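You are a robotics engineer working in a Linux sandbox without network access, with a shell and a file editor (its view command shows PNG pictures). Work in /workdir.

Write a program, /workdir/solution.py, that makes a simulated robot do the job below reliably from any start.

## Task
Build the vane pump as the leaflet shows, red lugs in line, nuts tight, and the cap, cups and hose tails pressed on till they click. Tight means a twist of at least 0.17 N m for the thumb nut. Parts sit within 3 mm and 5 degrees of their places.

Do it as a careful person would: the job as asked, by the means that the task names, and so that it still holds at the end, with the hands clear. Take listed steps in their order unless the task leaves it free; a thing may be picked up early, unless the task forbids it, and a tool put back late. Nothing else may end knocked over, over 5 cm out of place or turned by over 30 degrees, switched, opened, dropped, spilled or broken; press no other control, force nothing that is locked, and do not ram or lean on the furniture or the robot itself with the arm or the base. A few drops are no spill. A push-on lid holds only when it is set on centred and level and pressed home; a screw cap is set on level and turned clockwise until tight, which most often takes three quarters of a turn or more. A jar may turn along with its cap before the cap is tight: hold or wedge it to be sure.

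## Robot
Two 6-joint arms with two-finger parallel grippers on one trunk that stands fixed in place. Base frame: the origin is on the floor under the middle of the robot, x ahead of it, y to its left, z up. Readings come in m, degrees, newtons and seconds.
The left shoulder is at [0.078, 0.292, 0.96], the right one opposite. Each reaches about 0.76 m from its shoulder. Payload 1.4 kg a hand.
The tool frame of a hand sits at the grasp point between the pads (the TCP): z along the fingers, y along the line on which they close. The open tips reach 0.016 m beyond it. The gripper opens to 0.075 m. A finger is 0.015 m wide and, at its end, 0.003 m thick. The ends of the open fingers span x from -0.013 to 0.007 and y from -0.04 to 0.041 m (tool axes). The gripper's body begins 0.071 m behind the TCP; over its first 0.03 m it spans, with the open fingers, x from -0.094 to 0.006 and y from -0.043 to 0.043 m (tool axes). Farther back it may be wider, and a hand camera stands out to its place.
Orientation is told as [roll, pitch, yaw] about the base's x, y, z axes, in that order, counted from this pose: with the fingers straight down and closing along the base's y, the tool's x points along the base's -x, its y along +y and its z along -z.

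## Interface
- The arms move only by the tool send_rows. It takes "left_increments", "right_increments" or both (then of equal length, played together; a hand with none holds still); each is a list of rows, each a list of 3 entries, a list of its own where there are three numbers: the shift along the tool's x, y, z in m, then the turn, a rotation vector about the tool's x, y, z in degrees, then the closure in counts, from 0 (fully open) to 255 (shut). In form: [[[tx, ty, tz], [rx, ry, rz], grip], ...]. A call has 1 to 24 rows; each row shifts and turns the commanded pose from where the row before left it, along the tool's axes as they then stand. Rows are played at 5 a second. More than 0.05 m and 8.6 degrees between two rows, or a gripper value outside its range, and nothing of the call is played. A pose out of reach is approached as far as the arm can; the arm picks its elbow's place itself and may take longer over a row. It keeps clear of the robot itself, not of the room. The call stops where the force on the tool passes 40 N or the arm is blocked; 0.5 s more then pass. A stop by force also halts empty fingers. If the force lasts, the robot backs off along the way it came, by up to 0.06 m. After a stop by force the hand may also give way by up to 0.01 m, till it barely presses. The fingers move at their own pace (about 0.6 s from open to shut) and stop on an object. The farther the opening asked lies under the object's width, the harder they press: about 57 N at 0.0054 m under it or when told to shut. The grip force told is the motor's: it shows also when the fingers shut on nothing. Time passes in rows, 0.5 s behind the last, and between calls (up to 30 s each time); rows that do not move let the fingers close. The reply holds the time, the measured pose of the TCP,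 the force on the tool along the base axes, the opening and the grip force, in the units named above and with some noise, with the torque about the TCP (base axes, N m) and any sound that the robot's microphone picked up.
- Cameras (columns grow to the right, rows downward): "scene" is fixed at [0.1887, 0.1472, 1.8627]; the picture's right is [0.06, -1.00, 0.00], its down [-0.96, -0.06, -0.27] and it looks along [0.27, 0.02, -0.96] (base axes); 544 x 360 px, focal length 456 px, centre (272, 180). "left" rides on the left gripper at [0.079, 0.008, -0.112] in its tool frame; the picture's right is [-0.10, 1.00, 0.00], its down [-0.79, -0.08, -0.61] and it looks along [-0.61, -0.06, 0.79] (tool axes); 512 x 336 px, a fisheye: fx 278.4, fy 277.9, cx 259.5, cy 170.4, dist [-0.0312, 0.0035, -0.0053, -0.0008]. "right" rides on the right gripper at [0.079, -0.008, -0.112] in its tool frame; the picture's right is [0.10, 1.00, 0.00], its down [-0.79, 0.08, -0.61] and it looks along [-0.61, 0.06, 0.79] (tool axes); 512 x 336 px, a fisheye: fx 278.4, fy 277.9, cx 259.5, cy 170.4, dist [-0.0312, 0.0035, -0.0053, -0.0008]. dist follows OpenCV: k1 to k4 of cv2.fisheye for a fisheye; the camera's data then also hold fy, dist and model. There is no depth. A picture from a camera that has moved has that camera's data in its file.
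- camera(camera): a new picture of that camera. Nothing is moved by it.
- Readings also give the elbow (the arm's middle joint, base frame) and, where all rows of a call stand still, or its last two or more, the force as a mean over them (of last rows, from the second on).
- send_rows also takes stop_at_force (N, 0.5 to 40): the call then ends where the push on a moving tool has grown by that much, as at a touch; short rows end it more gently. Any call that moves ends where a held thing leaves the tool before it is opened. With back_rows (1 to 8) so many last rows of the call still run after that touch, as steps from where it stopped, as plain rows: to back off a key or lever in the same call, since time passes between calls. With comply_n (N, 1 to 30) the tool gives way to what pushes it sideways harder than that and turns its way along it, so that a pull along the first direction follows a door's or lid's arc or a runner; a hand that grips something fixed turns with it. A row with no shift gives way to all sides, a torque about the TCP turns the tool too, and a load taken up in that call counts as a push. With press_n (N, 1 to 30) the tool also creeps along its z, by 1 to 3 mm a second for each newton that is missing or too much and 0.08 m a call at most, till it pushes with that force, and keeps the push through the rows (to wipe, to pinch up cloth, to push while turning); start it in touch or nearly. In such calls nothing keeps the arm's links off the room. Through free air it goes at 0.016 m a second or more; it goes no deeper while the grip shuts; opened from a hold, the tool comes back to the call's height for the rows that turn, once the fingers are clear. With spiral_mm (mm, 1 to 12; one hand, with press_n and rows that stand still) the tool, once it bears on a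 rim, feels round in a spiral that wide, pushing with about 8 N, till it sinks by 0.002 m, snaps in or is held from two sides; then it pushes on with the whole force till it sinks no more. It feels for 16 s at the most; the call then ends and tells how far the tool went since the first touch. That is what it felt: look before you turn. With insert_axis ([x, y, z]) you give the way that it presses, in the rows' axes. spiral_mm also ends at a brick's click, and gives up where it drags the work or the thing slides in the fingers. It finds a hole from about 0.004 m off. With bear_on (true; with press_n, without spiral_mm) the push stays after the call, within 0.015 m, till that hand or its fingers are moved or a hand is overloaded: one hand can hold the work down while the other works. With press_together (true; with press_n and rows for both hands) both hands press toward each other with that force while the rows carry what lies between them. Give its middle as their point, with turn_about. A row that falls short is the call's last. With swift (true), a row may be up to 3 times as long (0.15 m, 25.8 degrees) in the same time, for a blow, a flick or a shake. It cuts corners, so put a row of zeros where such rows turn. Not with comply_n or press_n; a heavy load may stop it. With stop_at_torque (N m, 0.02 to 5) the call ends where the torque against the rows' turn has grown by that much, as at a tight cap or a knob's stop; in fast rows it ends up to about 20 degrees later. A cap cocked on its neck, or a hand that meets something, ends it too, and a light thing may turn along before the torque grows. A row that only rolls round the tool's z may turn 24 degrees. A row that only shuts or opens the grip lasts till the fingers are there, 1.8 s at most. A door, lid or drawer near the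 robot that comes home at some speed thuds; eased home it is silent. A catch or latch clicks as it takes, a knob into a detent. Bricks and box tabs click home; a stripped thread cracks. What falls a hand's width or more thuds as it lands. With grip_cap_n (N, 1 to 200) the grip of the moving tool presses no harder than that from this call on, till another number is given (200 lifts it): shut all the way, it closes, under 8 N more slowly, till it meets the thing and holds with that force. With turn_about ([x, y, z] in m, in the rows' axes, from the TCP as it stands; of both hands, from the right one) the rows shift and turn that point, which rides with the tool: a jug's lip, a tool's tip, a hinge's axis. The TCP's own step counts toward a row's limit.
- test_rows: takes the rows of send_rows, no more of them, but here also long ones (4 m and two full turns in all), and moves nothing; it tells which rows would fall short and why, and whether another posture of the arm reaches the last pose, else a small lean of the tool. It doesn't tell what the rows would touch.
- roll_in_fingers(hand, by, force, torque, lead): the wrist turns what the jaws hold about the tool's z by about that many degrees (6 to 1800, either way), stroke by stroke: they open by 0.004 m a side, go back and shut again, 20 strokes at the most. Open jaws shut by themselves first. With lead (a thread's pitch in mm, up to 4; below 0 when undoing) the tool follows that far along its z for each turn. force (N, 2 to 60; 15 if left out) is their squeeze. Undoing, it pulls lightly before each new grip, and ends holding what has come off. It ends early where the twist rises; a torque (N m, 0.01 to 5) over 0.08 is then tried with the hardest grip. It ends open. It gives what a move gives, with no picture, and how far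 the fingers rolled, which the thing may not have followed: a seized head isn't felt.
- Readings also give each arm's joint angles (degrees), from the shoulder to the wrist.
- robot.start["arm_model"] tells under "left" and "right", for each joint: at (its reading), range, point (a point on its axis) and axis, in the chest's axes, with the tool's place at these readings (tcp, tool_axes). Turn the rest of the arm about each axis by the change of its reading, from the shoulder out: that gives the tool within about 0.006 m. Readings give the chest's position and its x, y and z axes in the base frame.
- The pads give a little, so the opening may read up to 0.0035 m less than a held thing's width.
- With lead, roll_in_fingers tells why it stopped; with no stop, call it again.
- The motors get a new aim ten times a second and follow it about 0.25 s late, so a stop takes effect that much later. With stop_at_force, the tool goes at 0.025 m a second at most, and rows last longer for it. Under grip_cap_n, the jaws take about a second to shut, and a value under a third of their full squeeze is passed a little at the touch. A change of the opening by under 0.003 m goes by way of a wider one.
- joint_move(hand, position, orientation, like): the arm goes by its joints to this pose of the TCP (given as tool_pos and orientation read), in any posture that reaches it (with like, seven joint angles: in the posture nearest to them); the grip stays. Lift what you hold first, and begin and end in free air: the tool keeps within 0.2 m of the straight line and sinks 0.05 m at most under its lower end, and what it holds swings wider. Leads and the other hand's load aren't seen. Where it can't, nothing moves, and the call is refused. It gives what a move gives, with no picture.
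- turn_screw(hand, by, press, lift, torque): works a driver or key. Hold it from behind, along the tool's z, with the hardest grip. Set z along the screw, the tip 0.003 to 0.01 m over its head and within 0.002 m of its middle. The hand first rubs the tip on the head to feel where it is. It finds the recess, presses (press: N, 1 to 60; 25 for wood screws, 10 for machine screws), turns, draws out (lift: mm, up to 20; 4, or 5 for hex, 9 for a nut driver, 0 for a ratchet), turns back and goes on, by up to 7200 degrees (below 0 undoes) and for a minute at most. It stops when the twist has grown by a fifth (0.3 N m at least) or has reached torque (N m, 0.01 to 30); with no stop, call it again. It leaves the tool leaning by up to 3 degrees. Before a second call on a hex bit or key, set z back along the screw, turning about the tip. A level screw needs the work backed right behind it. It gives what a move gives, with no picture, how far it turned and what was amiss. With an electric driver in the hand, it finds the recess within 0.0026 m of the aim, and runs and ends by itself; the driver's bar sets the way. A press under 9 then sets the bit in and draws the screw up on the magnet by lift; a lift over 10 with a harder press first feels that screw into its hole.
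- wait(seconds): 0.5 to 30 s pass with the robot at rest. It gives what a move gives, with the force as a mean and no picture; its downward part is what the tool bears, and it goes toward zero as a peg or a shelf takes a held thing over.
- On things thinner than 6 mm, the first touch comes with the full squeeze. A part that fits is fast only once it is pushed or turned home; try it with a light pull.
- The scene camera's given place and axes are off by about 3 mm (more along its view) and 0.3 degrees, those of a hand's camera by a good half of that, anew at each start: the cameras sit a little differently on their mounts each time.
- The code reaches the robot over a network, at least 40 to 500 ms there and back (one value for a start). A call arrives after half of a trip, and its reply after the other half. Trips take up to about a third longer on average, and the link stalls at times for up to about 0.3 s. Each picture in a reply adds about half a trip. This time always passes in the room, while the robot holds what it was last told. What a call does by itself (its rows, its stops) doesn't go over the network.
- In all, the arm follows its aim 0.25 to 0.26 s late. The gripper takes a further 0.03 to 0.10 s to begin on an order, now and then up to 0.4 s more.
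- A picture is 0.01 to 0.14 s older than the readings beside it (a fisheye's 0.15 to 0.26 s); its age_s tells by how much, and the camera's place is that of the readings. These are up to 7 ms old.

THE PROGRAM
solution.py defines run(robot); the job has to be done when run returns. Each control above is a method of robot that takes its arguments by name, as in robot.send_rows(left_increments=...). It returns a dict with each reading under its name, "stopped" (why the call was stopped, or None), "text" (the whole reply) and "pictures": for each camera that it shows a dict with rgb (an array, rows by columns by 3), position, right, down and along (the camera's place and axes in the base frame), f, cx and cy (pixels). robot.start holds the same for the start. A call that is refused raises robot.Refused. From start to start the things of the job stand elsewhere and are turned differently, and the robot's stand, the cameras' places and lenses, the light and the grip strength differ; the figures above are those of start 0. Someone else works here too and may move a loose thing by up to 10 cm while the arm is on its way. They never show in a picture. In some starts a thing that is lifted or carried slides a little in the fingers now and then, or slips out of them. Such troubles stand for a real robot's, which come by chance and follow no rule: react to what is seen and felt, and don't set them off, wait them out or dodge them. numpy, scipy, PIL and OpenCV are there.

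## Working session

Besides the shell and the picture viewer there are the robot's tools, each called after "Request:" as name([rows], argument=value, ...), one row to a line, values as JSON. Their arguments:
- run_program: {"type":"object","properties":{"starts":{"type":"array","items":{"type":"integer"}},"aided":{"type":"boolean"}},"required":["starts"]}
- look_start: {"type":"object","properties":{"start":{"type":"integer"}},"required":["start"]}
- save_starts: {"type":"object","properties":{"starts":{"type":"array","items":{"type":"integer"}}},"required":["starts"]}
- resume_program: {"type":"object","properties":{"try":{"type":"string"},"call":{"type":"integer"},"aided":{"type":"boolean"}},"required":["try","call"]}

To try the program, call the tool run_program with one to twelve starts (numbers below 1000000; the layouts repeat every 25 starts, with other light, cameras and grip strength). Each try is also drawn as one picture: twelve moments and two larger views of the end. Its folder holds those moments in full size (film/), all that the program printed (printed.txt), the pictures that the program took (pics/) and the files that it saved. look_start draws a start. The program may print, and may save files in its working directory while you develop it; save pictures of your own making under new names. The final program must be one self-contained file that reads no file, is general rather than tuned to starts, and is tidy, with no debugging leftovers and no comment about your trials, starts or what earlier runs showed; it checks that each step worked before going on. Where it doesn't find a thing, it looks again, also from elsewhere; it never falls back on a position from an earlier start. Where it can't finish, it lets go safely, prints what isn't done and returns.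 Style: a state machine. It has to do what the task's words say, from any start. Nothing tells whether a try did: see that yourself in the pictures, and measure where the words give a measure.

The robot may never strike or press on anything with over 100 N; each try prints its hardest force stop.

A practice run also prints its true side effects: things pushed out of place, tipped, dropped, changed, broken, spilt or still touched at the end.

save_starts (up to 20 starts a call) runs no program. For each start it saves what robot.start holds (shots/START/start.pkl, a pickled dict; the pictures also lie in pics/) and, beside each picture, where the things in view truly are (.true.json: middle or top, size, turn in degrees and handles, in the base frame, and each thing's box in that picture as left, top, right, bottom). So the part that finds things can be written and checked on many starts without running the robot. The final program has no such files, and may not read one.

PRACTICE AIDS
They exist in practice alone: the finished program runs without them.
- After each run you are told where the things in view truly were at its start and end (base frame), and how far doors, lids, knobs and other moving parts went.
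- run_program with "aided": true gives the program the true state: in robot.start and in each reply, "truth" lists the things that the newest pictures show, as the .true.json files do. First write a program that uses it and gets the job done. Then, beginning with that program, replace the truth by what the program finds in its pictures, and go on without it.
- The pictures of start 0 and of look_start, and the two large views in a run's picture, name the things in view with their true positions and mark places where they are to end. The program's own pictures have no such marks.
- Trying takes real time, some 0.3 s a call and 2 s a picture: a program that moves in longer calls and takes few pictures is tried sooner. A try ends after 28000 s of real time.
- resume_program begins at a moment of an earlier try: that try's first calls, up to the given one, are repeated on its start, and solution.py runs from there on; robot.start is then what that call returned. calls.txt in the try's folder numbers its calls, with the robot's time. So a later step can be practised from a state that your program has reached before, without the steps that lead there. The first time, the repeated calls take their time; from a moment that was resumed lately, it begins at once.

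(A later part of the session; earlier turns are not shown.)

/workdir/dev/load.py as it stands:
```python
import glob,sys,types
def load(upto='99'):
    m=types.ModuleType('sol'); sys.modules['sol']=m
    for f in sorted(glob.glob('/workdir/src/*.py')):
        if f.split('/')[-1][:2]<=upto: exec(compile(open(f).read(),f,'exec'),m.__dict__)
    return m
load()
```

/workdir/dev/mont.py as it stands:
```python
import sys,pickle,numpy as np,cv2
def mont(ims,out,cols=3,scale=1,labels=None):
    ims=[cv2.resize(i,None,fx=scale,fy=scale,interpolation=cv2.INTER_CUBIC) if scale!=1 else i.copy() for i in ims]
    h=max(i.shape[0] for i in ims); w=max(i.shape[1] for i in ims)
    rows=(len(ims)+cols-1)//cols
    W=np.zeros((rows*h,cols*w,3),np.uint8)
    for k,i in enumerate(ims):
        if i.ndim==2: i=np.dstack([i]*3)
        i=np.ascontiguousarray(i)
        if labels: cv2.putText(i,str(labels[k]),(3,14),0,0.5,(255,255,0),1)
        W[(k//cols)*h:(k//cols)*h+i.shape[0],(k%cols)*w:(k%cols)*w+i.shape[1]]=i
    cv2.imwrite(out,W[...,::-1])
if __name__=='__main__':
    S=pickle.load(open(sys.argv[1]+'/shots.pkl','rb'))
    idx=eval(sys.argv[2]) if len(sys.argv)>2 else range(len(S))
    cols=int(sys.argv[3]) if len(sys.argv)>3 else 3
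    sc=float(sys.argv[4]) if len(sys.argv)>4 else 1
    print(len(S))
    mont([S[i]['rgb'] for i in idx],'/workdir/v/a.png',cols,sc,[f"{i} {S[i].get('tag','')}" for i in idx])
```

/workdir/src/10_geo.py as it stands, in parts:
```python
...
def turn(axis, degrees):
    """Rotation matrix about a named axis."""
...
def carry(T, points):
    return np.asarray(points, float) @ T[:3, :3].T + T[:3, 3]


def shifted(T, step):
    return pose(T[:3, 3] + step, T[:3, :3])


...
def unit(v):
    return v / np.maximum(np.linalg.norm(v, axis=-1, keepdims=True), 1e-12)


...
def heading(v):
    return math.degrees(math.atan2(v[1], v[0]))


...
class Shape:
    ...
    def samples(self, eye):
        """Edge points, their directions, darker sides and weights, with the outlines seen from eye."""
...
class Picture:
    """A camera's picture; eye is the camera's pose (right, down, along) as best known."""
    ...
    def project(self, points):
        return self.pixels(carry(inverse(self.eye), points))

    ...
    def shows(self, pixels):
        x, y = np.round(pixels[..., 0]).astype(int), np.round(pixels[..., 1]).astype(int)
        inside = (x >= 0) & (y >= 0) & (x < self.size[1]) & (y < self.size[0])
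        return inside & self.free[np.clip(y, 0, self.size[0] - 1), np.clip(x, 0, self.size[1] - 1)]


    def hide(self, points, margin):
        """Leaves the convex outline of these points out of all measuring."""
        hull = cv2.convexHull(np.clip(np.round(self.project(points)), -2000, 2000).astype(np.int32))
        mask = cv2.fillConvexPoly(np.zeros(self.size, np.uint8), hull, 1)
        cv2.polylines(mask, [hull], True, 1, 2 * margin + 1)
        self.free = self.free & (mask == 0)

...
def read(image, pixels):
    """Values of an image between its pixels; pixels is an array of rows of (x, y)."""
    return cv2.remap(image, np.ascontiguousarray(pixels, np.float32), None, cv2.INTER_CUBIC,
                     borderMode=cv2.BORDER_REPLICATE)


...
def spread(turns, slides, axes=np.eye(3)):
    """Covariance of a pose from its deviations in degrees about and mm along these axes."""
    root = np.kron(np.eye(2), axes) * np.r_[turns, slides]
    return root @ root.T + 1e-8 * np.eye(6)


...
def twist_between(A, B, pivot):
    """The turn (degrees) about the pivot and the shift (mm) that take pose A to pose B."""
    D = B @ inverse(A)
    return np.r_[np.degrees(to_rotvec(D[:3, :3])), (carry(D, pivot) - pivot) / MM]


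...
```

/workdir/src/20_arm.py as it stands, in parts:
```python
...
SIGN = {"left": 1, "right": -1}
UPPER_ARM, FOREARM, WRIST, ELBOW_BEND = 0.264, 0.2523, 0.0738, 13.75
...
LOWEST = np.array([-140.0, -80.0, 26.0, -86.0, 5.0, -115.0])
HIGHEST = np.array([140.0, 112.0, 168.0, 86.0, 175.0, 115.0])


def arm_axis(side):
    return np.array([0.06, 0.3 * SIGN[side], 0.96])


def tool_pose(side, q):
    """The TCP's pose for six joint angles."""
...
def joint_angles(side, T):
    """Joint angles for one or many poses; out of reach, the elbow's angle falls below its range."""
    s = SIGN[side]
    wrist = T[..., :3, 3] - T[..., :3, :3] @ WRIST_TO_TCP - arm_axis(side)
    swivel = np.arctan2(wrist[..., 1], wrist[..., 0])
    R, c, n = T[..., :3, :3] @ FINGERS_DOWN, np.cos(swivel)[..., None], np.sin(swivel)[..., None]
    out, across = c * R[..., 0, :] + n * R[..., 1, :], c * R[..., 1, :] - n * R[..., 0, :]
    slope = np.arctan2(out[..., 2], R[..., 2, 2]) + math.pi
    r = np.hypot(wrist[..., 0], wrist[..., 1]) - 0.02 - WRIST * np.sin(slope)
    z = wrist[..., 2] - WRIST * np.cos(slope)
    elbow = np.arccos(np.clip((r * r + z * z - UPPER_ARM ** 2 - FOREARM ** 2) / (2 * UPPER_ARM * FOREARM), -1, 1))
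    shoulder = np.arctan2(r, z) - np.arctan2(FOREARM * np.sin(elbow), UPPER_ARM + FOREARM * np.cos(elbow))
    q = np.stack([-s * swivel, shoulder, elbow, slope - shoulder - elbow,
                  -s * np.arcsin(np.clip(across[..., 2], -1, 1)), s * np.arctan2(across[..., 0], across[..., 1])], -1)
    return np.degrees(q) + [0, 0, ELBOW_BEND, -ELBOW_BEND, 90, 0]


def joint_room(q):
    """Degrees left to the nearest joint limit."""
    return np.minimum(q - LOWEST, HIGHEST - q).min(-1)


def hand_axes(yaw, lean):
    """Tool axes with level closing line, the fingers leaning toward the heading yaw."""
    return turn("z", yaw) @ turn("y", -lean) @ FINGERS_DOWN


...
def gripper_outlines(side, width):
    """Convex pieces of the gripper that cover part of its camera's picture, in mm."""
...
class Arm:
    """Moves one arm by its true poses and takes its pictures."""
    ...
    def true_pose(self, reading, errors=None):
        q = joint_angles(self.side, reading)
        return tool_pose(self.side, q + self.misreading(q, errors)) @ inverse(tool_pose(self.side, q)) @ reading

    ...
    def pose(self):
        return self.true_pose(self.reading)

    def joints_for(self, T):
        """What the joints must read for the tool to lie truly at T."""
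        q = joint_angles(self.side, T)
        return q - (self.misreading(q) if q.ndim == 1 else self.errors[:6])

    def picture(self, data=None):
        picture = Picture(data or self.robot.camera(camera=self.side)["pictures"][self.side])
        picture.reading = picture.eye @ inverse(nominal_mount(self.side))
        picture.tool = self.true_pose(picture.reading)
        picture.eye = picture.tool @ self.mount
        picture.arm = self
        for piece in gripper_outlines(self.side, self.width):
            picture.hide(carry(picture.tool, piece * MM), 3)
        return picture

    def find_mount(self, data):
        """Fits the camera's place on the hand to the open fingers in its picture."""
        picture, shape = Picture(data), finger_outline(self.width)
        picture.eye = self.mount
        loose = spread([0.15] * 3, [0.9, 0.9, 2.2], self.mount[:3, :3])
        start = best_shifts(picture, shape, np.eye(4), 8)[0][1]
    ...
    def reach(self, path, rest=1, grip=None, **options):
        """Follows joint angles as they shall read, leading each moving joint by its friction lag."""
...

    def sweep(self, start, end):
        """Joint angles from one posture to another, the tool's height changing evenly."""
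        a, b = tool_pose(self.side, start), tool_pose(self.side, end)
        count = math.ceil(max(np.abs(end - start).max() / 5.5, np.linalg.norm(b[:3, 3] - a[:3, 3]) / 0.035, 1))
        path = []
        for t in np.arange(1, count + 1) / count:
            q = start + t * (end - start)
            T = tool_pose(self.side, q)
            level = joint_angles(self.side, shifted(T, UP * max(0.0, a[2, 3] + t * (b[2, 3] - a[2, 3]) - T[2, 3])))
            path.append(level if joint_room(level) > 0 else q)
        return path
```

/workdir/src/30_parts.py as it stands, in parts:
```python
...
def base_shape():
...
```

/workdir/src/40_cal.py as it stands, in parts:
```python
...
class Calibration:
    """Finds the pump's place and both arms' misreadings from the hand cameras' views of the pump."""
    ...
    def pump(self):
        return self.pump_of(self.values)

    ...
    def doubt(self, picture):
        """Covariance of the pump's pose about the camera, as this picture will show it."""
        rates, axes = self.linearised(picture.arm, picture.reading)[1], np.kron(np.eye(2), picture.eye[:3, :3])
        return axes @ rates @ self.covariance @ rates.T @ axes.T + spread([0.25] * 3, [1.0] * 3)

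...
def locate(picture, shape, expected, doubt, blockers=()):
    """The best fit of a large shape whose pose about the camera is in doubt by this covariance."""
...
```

View /workdir/v/a.png

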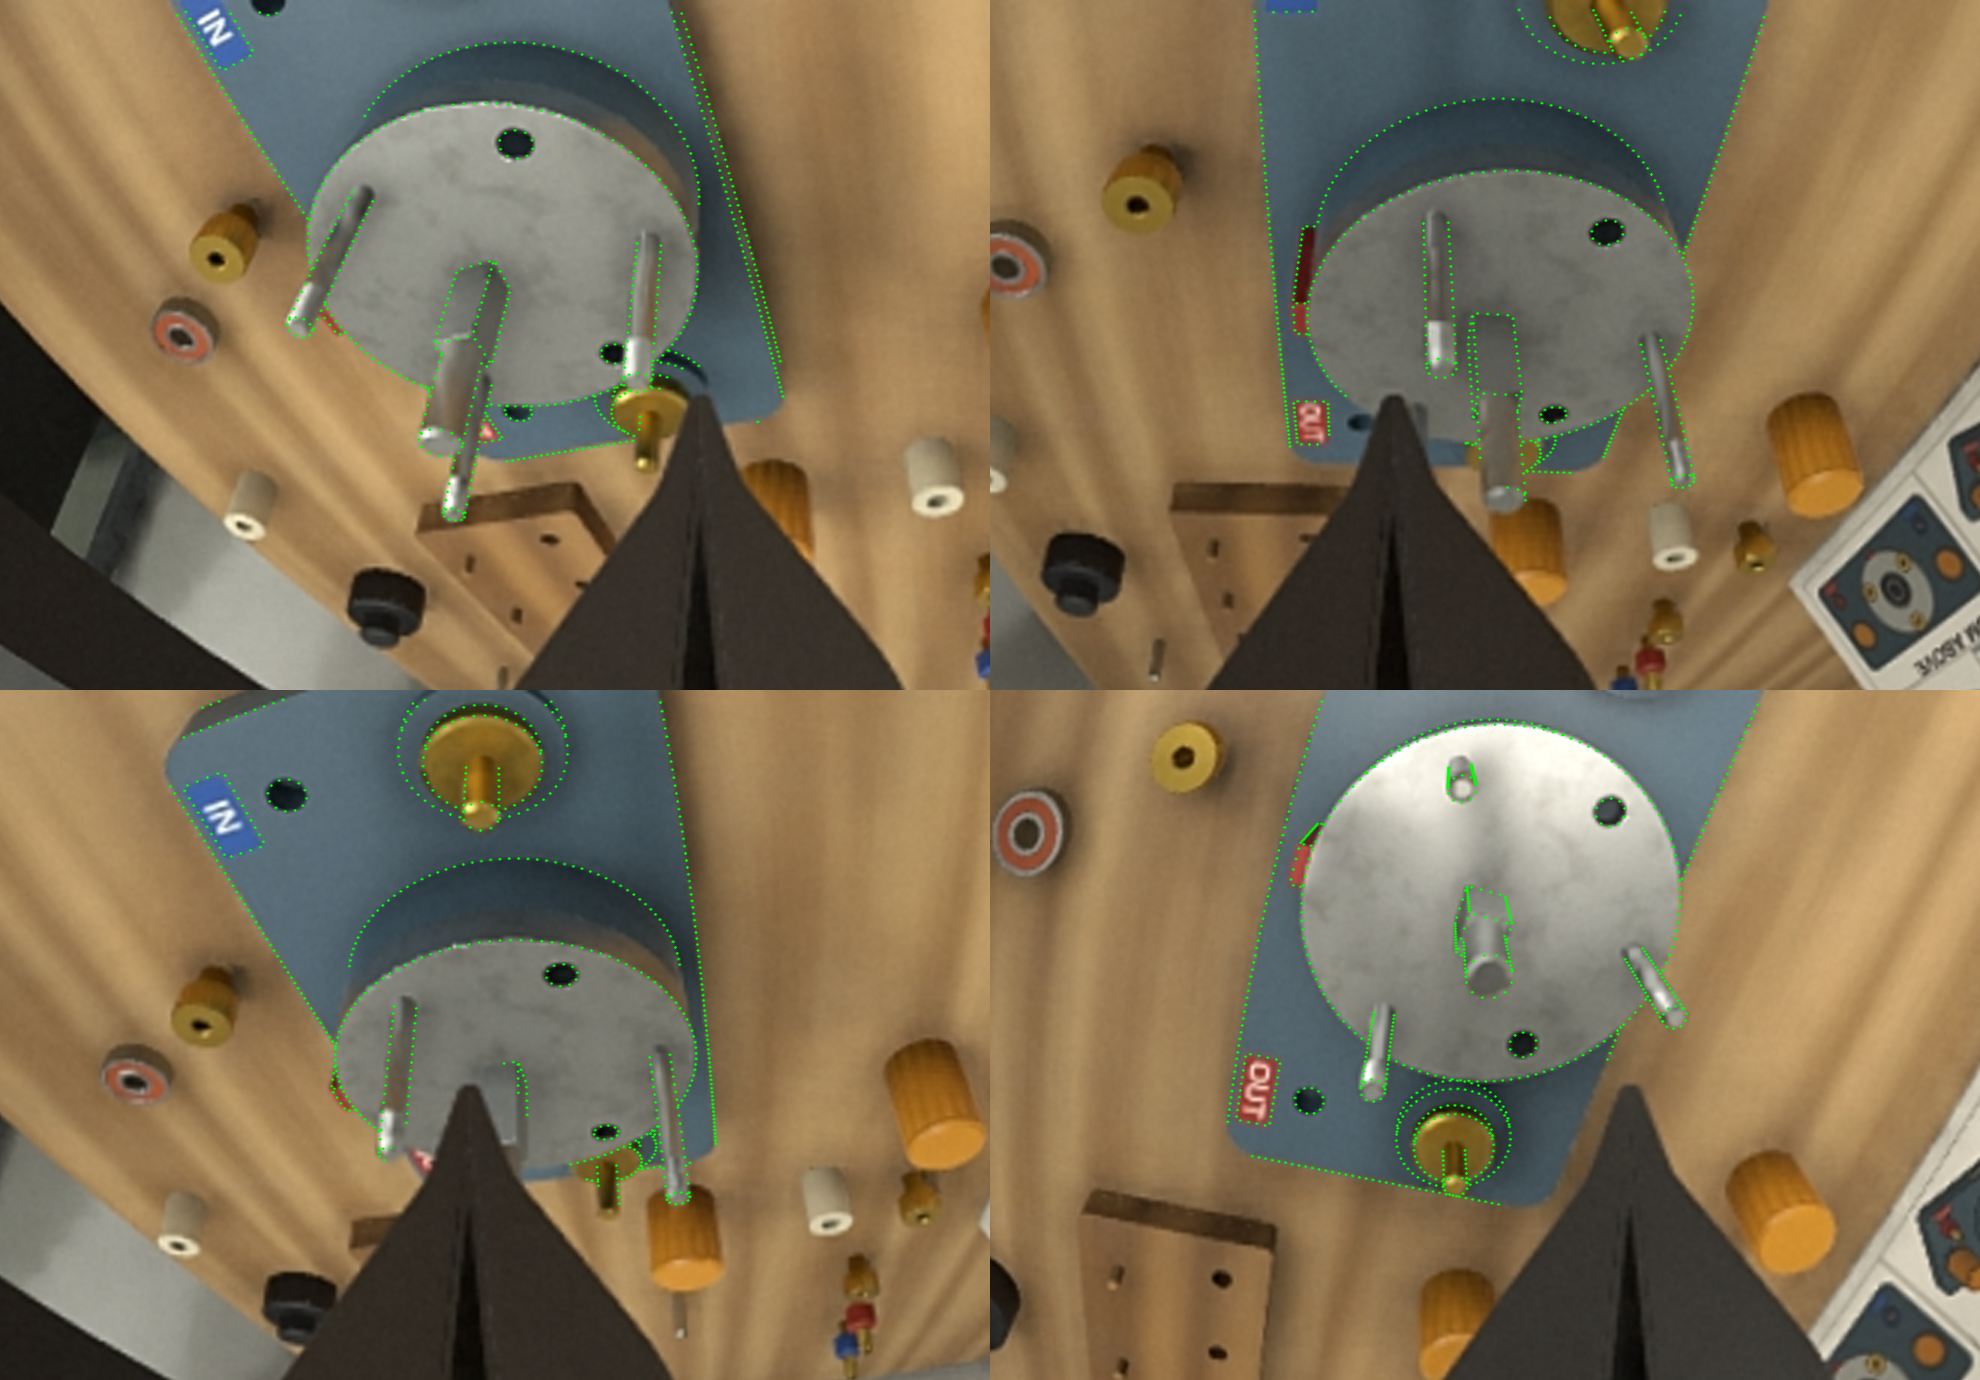

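```bash
cd /workdir; python3 - <<'E'
s=open('src/20_arm.py').read()
s=s.replace('''    """Joint angles for one or many poses; out of reach, the elbow's angle falls below its range."""''','''    """Joint angles for one or many poses; out of reach, the elbow's angle lies just below its range."""''')
s=s.replace('''    elbow = np.arccos(np.clip((r * r + z * z - UPPER_ARM ** 2 - FOREARM ** 2) / (2 * UPPER_ARM * FOREARM), -1, 1))
''','''    elbow = np.arccos(np.clip((r * r + z * z - UPPER_ARM ** 2 - FOREARM ** 2) / (2 * UPPER_ARM * FOREARM), -1, 1))
    elbow = np.maximum(elbow, math.radians(LOWEST[2] - ELBOW_BEND - 3))
''')
s=s.replace('''        picture.tool = self.true_pose(picture.reading)
        picture.eye = picture.tool @ self.mount
        picture.arm = self
        for piece in gripper_outlines(self.side, self.width):
            picture.hide(carry(picture.tool, piece * MM), 3)
        return picture
''','''        picture.arm = self
        self.place(picture)
        for piece in gripper_outlines(self.side, self.width):
            picture.hide(carry(picture.tool, piece * MM), 3)
        return picture

    def place(self, picture):
        picture.tool = self.true_pose(picture.reading)
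        picture.eye = picture.tool @ self.mount
''')
s=s[:s.index('    def sweep(')]+'''    def raised(self, q, height):
        """The posture with the TCP at least this high, as nearly over its place as the joints allow."""
        T = tool_pose(self.side, q)
        if T[2, 3] >= height:
            return q
        return np.clip(joint_angles(self.side, shifted(T, UP * (height - T[2, 3]))), LOWEST, HIGHEST)

    def way(self, start, end, height):
        """Joint angles from one posture up to this height, across, and down to another."""
        def climb(q):
            z = tool_pose(self.side, q)[2, 3]
            return [q] + [self.raised(q, h) for h in np.linspace(z, height, math.ceil(max(height - z, 0) / 0.03) + 1)[1:]]

        up, down = climb(start), climb(end)[::-1]
        a, b = tool_pose(self.side, up[-1]), tool_pose(self.side, down[0])
        count = math.ceil(max(np.abs(down[0] - up[-1]).max() / 6, np.linalg.norm(b[:3, 3] - a[:3, 3]) / 0.04, 1))
        across = [self.raised(up[-1] + t * (down[0] - up[-1]), min(a[2, 3], b[2, 3])) for t in np.arange(1, count) / count]
        return up[1:] + across + down

    def travel(self, T, height=CRUISE, **options):
        return self.reach(self.way(joint_angles(self.side, self.reading), self.joints_for(T), height), **options)
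'''
s=s.replace('''HIGHEST = np.array([140.0, 112.0, 168.0, 86.0, 175.0, 115.0])
''','''HIGHEST = np.array([140.0, 112.0, 168.0, 86.0, 175.0, 115.0])
CRUISE = TABLE + 0.18
''')
open('src/20_arm.py','w').write(s)
E
cat > src/45_find.py <<'E'


# ---------------------------------------------------------------- finding things on the bench

CELL = 4 * MM
BENCH = np.stack(np.meshgrid(np.arange(0.14, 0.92, CELL), np.arange(-0.66, 0.80, CELL), [TABLE], indexing="ij"), -1)[:, :, 0]


def on_bench(picture, image, z=TABLE):
    """An image laid on the bench's grid, and where the picture shows that grid."""
    pixels = picture.project(BENCH + UP * (z - TABLE))
    return read(image, pixels), picture.shows(pixels)


def pump_guesses(pictures):
    """Poses at which the pump's blue base may lie, the likeliest first."""
    blue, seen = np.zeros(BENCH.shape[:2], np.float32), np.ones(BENCH.shape[:2], np.float32)
    for picture in pictures:
        colours, shown = on_bench(picture, picture.rgb.astype(np.float32) + 20, TABLE + DECK * MM)
        blue += shown * (colours[..., 2] > 1.15 * colours[..., 0]) * (colours[..., 2] > colours[..., 1])
        seen += shown
    guesses = []
    for yaw in range(-90, 90, 10):
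        local = np.abs(np.moveaxis(np.mgrid[-40:41, -40:41], 0, -1) * CELL / MM @ turn("z", yaw)[:2, :2])
        deck = (local < [62, 115]).all(-1) * 2.0 - (local < [85, 138]).all(-1)
        score = cv2.filter2D(blue / seen, -1, deck)
        guesses.append((score.max(), yaw, BENCH[np.unravel_index(score.argmax(), score.shape)]))
    return [pose(middle, turn("z", yaw + half)) for _, yaw, middle in sorted(guesses, key=lambda g: -g[0])[:3]
            for half in (0, 180)]
E
cat > dev/lib1.py <<'E'
import load; from sol import *
import pickle,time
np.set_printoptions(linewidth=220,suppress=True,precision=2)
class Tap:
    """records pictures and truth"""
    def __init__(s,robot): s.r=robot; s.start=robot.start; s.Refused=robot.Refused; s.truth=[]; s.n=0
    def __getattr__(s,n):
        def f(**k):
            x=getattr(s.r,n)(**k); s.n+=1
            if n=='camera': s.last=x
            if x.get('truth'): s.truth=x['truth']
            return x
        return f
def park(a): return a.travel(pose([0.24,0.37*SIGN[a.side],1.03],hand_axes(0,0)))
SURVEY={'left':[(0.27,0.12,-6,0),(0.40,0.12,0,-10),(0.52,0.16,12,-15),(0.52,0.40,12,5),(0.40,0.42,0,0),(0.27,0.40,-6,0)],
 'right':[(0.27,-0.10,-6,0),(0.40,-0.10,0,0),(0.51,-0.13,12,15),(0.52,-0.33,12,0),(0.40,-0.33,0,0),(0.27,-0.33,-6,0)]}
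def look_at(arm,point,yaw,lean,dist,up=0.22,roll=0):
    R=hand_axes(yaw,lean)@turn('x',roll); E=pose(R=R)@arm.mount
    return pose(point-E[:3,3]-E[:3,:3]@unit(np.array([0,-up,1.]))*dist,R)
def begin(robot,keep=None):
    arms=[Arm(robot,h) for h in SIGN]; pics=[]
    for a in arms:
        a.find_mount(robot.start['pictures'][a.side]); a.grip=255; park(a)
    for a in arms:
        for x,y,lean,yaw in SURVEY[a.side]:
            a.travel(pose([x,y,0.925],hand_axes(yaw,lean)),rest=2); pics.append(a.picture())
            if keep is not None: keep(pics[-1],'survey')
        park(a)
    sh=base_shape(); best=None
    for G in pump_guesses(pics):
        p=max(pics,key=lambda p:p.shows(p.project(carry(G,sh.samples(UP)[0]))).sum()/np.linalg.norm(p.eye[:3,3]-G[:3,3]))
        f=locate(p,sh,G,spread([3]*3,[15]*3))
        if best is None or f.support>best[0].support: best=(f,p)
        if f.support>0.7: break
    f,p=best; print('pump first',f.support,f.pose[:3,3],heading(f.pose[:,0]))
    C=Calibration(arms,pose([*f.pose[:2,3],TABLE],turn('z',heading(f.pose[:,0])))); C.add(p,f)
    def learn(q):
        q.arm.place(q)
        if q.shows(q.project(carry(C.pump,sh.samples(UP)[0]))).mean()<0.4: return
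        f=locate(q,sh,C.pump,C.doubt(q)); print('  cal',q.arm.side,'%.2f %d'%(f.support,f.seen),twist_between(C.pump,f.pose,q.tool[:3,3]))
        if f.support>0.6: C.add(q,f)
    for q in sorted(pics,key=lambda q:np.linalg.norm(q.eye[:3,3]-C.pump[:3,3])):
        if q is not p and np.linalg.norm(q.eye[:3,3]-C.pump[:3,3])<0.48: learn(q)
    for a in arms:
        tgt=C.pump[:3,3]+UP*0.03; az=heading(tgt-arm_axis(a.side))
        for off,lean0 in ((-65,0),(0,25),(65,0)):
            c=[(abs(o-off)/30+abs(l-lean0)/10+d*20,look_at(a,tgt,az+o,l,d)) for o in (off,off*.75,off*.5) for l in (0,10,20,30) for d in (0.24,0.27,0.3,0.34)]
            c=[(k,T) for k,T in c if joint_room(a.joints_for(T))>2 and T[2,3]>0.885 and T[0,3]>0.24 and (T@a.mount)[0,3]>0.2]
            if not c: print('no view',a.side,off); continue
            a.travel(min(c,key=lambda x:x[0])[1],rest=2); q=a.picture(); pics.append(q); learn(q)
            if keep is not None: keep(q,'cal')
        park(a)
    for q in pics: q.arm.place(q)
    print('pump',C.values[30:],'\n',C.values[:30].reshape(2,15))
    return arms,C,pics
def dump(L,C,name='data.pkl',**k):
    out=[]
    for p,tag,data,truth,w in L:
        p.arm.place(p); out.append(dict(data=data,tag=tag,truth=truth,eye=p.eye,tool=p.tool,reading=p.reading,side=p.arm.side,width=w))
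    pickle.dump(dict(views=out,pump=C.pump,errors=[a.errors for a in C.arms],mounts=[a.mount for a in C.arms],**k),open(name,'wb'))
def view(v):
    p=Picture(v['data']); p.eye=v['eye']; p.tool=v['tool']; p.tag=v['tag']; p.side=v['side']
    for piece in gripper_outlines(v['side'],v['width']): p.hide(carry(p.tool,piece*MM),3)
    return p
def truths(views):
    T=[]
    for v in views:
        for t in v['truth'] or []:
            if not any(o['name']==t['name'] and np.hypot(*(np.array(o['centre'])-t['centre'])[:2])<0.004 for o in T): T.append(t)
    return T
E
cat > solution.py <<'E'
import sys,os; sys.path.insert(0,'/workdir/dev')
from lib1 import *
def run(robot):
    r=Tap(robot); L=[]; t=time.time()
    keep=lambda p,tag:L.append((p,tag,r.last['pictures'][p.arm.side],r.last.get('truth'),p.arm.width))
    out=sys.stdout; sys.stdout=open('log.txt','w')
    arms,C,pics=begin(r,keep)
    x=r.camera(camera='scene')
    dump(L,C,scene=x['pictures']['scene'],truth=x.get('truth')); print(time.time()-t,r.n); sys.stdout.close(); sys.stdout=out
E
```

```text
(no output)
```

Request:
run_program(starts=[0,1], aided=true)

```text
start 0: the program ran to its end; ended at 76 s after 43 calls; force stops 0; side effects: none; picture: runs/013_start0/film.png
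truly, at the start (base frame, m): slotted rotor middle [0.38, 0.406, 0.755], turned 87.0 degrees; cylinder ring middle [0.573, 0.311, 0.755], turned 90.0 degrees; end plate middle [0.614, 0.49, 0.75], turned 84.0 degrees; carbon vane middle [0.509, 0.499, 0.763], turned -24.0 degrees; carbon vane middle [0.496, 0.47, 0.763], turned -24.0 degrees; carbon vane middle [0.483, 0.441, 0.763], turned -24.0 degrees; carbon vane middle [0.47, 0.411, 0.763], turned -24.0 degrees; dowel pin middle [0.328, -0.127, 0.754], turned 2.0 degrees; ball bearing middle [0.696, -0.121, 0.744], turned -163.0 degrees; felt filter middle [0.398, 0.053, 0.753], turned -117.0 degrees; felt filter middle [0.691, -0.173, 0.753], turned -151.0 degrees; thumb nut middle [0.525, -0.23, 0.751], turned -92.0 degrees; thumb nut middle [0.557, -0.158, 0.752], turned -34.0 degrees; thumb nut middle [0.473, -0.068, 0.769], turned 138.0 degrees; blue hose tail middle [0.453, 0.116, 0.761], turned -90.0 degrees; red hose tail middle [0.724, -0.226, 0.761], turned 147.0 degrees
truly, at the end (base frame, m): slotted rotor middle [0.38, 0.406, 0.755], turned 87.0 degrees; cylinder ring middle [0.573, 0.311, 0.755], turned 90.0 degrees; end plate middle [0.614, 0.49, 0.75], turned 84.0 degrees; carbon vane middle [0.509, 0.499, 0.763], turned -24.0 degrees; carbon vane middle [0.496, 0.47, 0.763], turned -24.0 degrees; carbon vane middle [0.483, 0.441, 0.763], turned -24.0 degrees; carbon vane middle [0.47, 0.411, 0.763], turned -24.0 degrees; dowel pin middle [0.328, -0.127, 0.754], turned 2.0 degrees; dowel pin middle [0.619, -0.174, 0.754], turned -110.0 degrees; ball bearing middle [0.696, -0.121, 0.744], turned -163.0 degrees; felt filter middle [0.398, 0.053, 0.753], turned -117.0 degrees; felt filter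 middle [0.691, -0.173, 0.753], turned -151.0 degrees; thumb nut middle [0.525, -0.23, 0.751], turned -92.0 degrees; thumb nut middle [0.557, -0.158, 0.752], turned -34.0 degrees; thumb nut middle [0.473, -0.068, 0.769], turned 138.0 degrees; blue hose tail middle [0.453, 0.116, 0.761], turned -90.0 degrees

start 1: the program ran to its end; ended at 78 s after 43 calls; force stops 0; side effects: none; picture: runs/013_start1/film.png
truly, at the start (base frame, m): slotted rotor middle [0.558, 0.374, 0.755], turned 88.0 degrees; cylinder ring middle [0.593, 0.244, 0.755], turned 16.0 degrees; end plate middle [0.8, 0.329, 0.75], turned 80.0 degrees; carbon vane middle [0.44, 0.425, 0.763], turned -19.0 degrees; carbon vane middle [0.429, 0.394, 0.763], turned -19.0 degrees; carbon vane middle [0.419, 0.364, 0.763], turned -19.0 degrees; carbon vane middle [0.408, 0.334, 0.763], turned -19.0 degrees; dowel pin middle [0.684, -0.219, 0.754], turned -30.0 degrees; ball bearing middle [0.555, -0.12, 0.744], turned -76.0 degrees; felt filter middle [0.391, 0.062, 0.753], turned 162.0 degrees; felt filter middle [0.586, -0.205, 0.753], turned -99.0 degrees; thumb nut middle [0.387, -0.236, 0.752], turned 112.0 degrees; thumb nut middle [0.395, 0.12, 0.752], turned -80.0 degrees; thumb nut middle [0.392, -0.308, 0.752], turned 162.0 degrees; blue hose tail middle [0.559, -0.352, 0.761], turned 70.0 degrees; red hose tail middle [0.447, 0.084, 0.761], turned 15.0 degrees
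truly, at the end (base frame, m): slotted rotor middle [0.558, 0.374, 0.755], turned 88.0 degrees; cylinder ring middle [0.593, 0.244, 0.755], turned 16.0 degrees; end plate middle [0.8, 0.329, 0.75], turned 80.0 degrees; carbon vane middle [0.44, 0.425, 0.763], turned -19.0 degrees; carbon vane middle [0.429, 0.394, 0.763], turned -19.0 degrees; carbon vane middle [0.419, 0.364, 0.763], turned -19.0 degrees; carbon vane middle [0.408, 0.334, 0.763], turned -19.0 degrees; dowel pin middle [0.65, -0.144, 0.754], turned 56.0 degrees; dowel pin middle [0.684, -0.219, 0.754], turned -30.0 degrees; ball bearing middle [0.555, -0.12, 0.744], turned -76.0 degrees; felt filter middle [0.391, 0.062, 0.753], turned 162.0 degrees; felt filter middle [0.586, -0.205, 0.753], turned -99.0 degrees; thumb nut middle [0.387, -0.236, 0.752], turned 112.0 degrees; thumb nut middle [0.395, 0.12, 0.752], turned -80.0 degrees; thumb nut middle [0.392, -0.308, 0.752], turned 162.0 degrees; blue hose tail middle [0.559, -0.352, 0.761], turned 70.0 degrees
```

```bash
cd /workdir; cat runs/013_start*/log.txt; cat > dev/m2.py <<'E'
import sys,pickle
from mont import mont
D=pickle.load(open(sys.argv[1]+'/data.pkl','rb'))['views']
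idx=eval(sys.argv[2]) if len(sys.argv)>2 else range(len(D))
mont([D[i]['data']['rgb'] for i in idx],'/workdir/v/a.png',int(sys.argv[3]) if len(sys.argv)>3 else 4,float(sys.argv[4]) if len(sys.argv)>4 else 1,[f"{i} {D[i]['tag']}" for i in idx])
E
python3 dev/m2.py runs/013_start1 "range(16)"
```

```text
pump first 0.7284031449218895 [0.55 0.09 0.74] 1.6320829442890357
  cal left 0.83 583 [ 0.17  0.19 -0.01 -1.64  2.95  0.38]
  cal right 0.86 1006 [-1.26 -1.85 -0.66 -0.99 -1.21 -1.06]
  cal left 0.82 736 [ 0.05 -0.15 -0.23  0.56 -0.5  -0.68]
  cal right 0.85 1034 [-0.09  0.13  0.05 -2.41 -0.4   0.94]
  cal left 0.72 661 [-0.33  0.08 -0.16 -0.26 -1.05  1.45]
  cal left 0.82 917 [-0.09  0.2  -0.1   1.21 -2.04  0.76]
  cal left 0.84 920 [-0.06  0.11 -0.12  0.62 -1.68  0.94]
  cal right 0.83 936 [ 0.66 -0.42 -0.1  -0.95  2.45  4.1 ]
  cal right 0.82 930 [0.26 0.45 0.06 1.86 0.68 0.37]
  cal right 0.86 730 [ 0.3   0.36  0.07  0.82 -0.04  0.12]
pump [545.89  94.17  -0.46] 
 [[ 0.58 -0.51 -0.15  0.52  1.21 -1.64  0.48  0.81  1.    0.07 -0.05  0.01 -0.01  0.   -0.16]
 [-1.18  0.03 -0.86  1.99 -2.27 -0.74  0.77  0.89  1.15  0.06 -0.14 -0.06  0.07  0.15 -0.21]]
50.996469497680664 43
pump first 0.5928530291023296 [0.57 0.03 0.75] 0.984611019499918
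  cal right 0.84 1019 [ 0.02  1.55 -2.19  4.28 -4.4  -3.44]
  cal left 0.70 592 [ 0.12  0.26 -0.07 -3.62  2.53  0.23]
  cal right 0.79 866 [ 0.01  0.05  0.11 -0.71 -0.36  0.5 ]
  cal left 0.72 619 [-0.11 -0.23 -0.01  0.5   1.89 -4.46]
  cal left 0.65 723 [-0.16  0.29 -0.18  2.18 -3.65  3.56]
  cal left 0.71 910 [-0.14  0.32 -0.08  0.04 -2.25  1.92]
  cal left 0.73 953 [-0.2   0.28 -0.12  3.95 -3.22  2.84]
  cal right 0.85 942 [ 0.29 -0.06  0.16 -0.91  2.63  2.2 ]
  cal right 0.82 902 [ 0.15  0.3  -0.03  1.04  0.18  0.6 ]
  cal right 0.83 743 [0.17 0.41 0.   0.72 0.09 0.56]
pump [542.73  56.1    1.54] 
 [[-1.38  0.22 -1.22  4.43  0.81 -0.9   0.77  0.64  1.01  0.05 -0.17  0.02  0.11 -0.05 -0.08]
 [ 1.48 -0.51 -0.07 -0.85  0.3  -1.32  0.46  0.99  1.03 -0.01 -0.08 -0.04  0.02  0.1  -0.06]]
52.86869931221008 43
```

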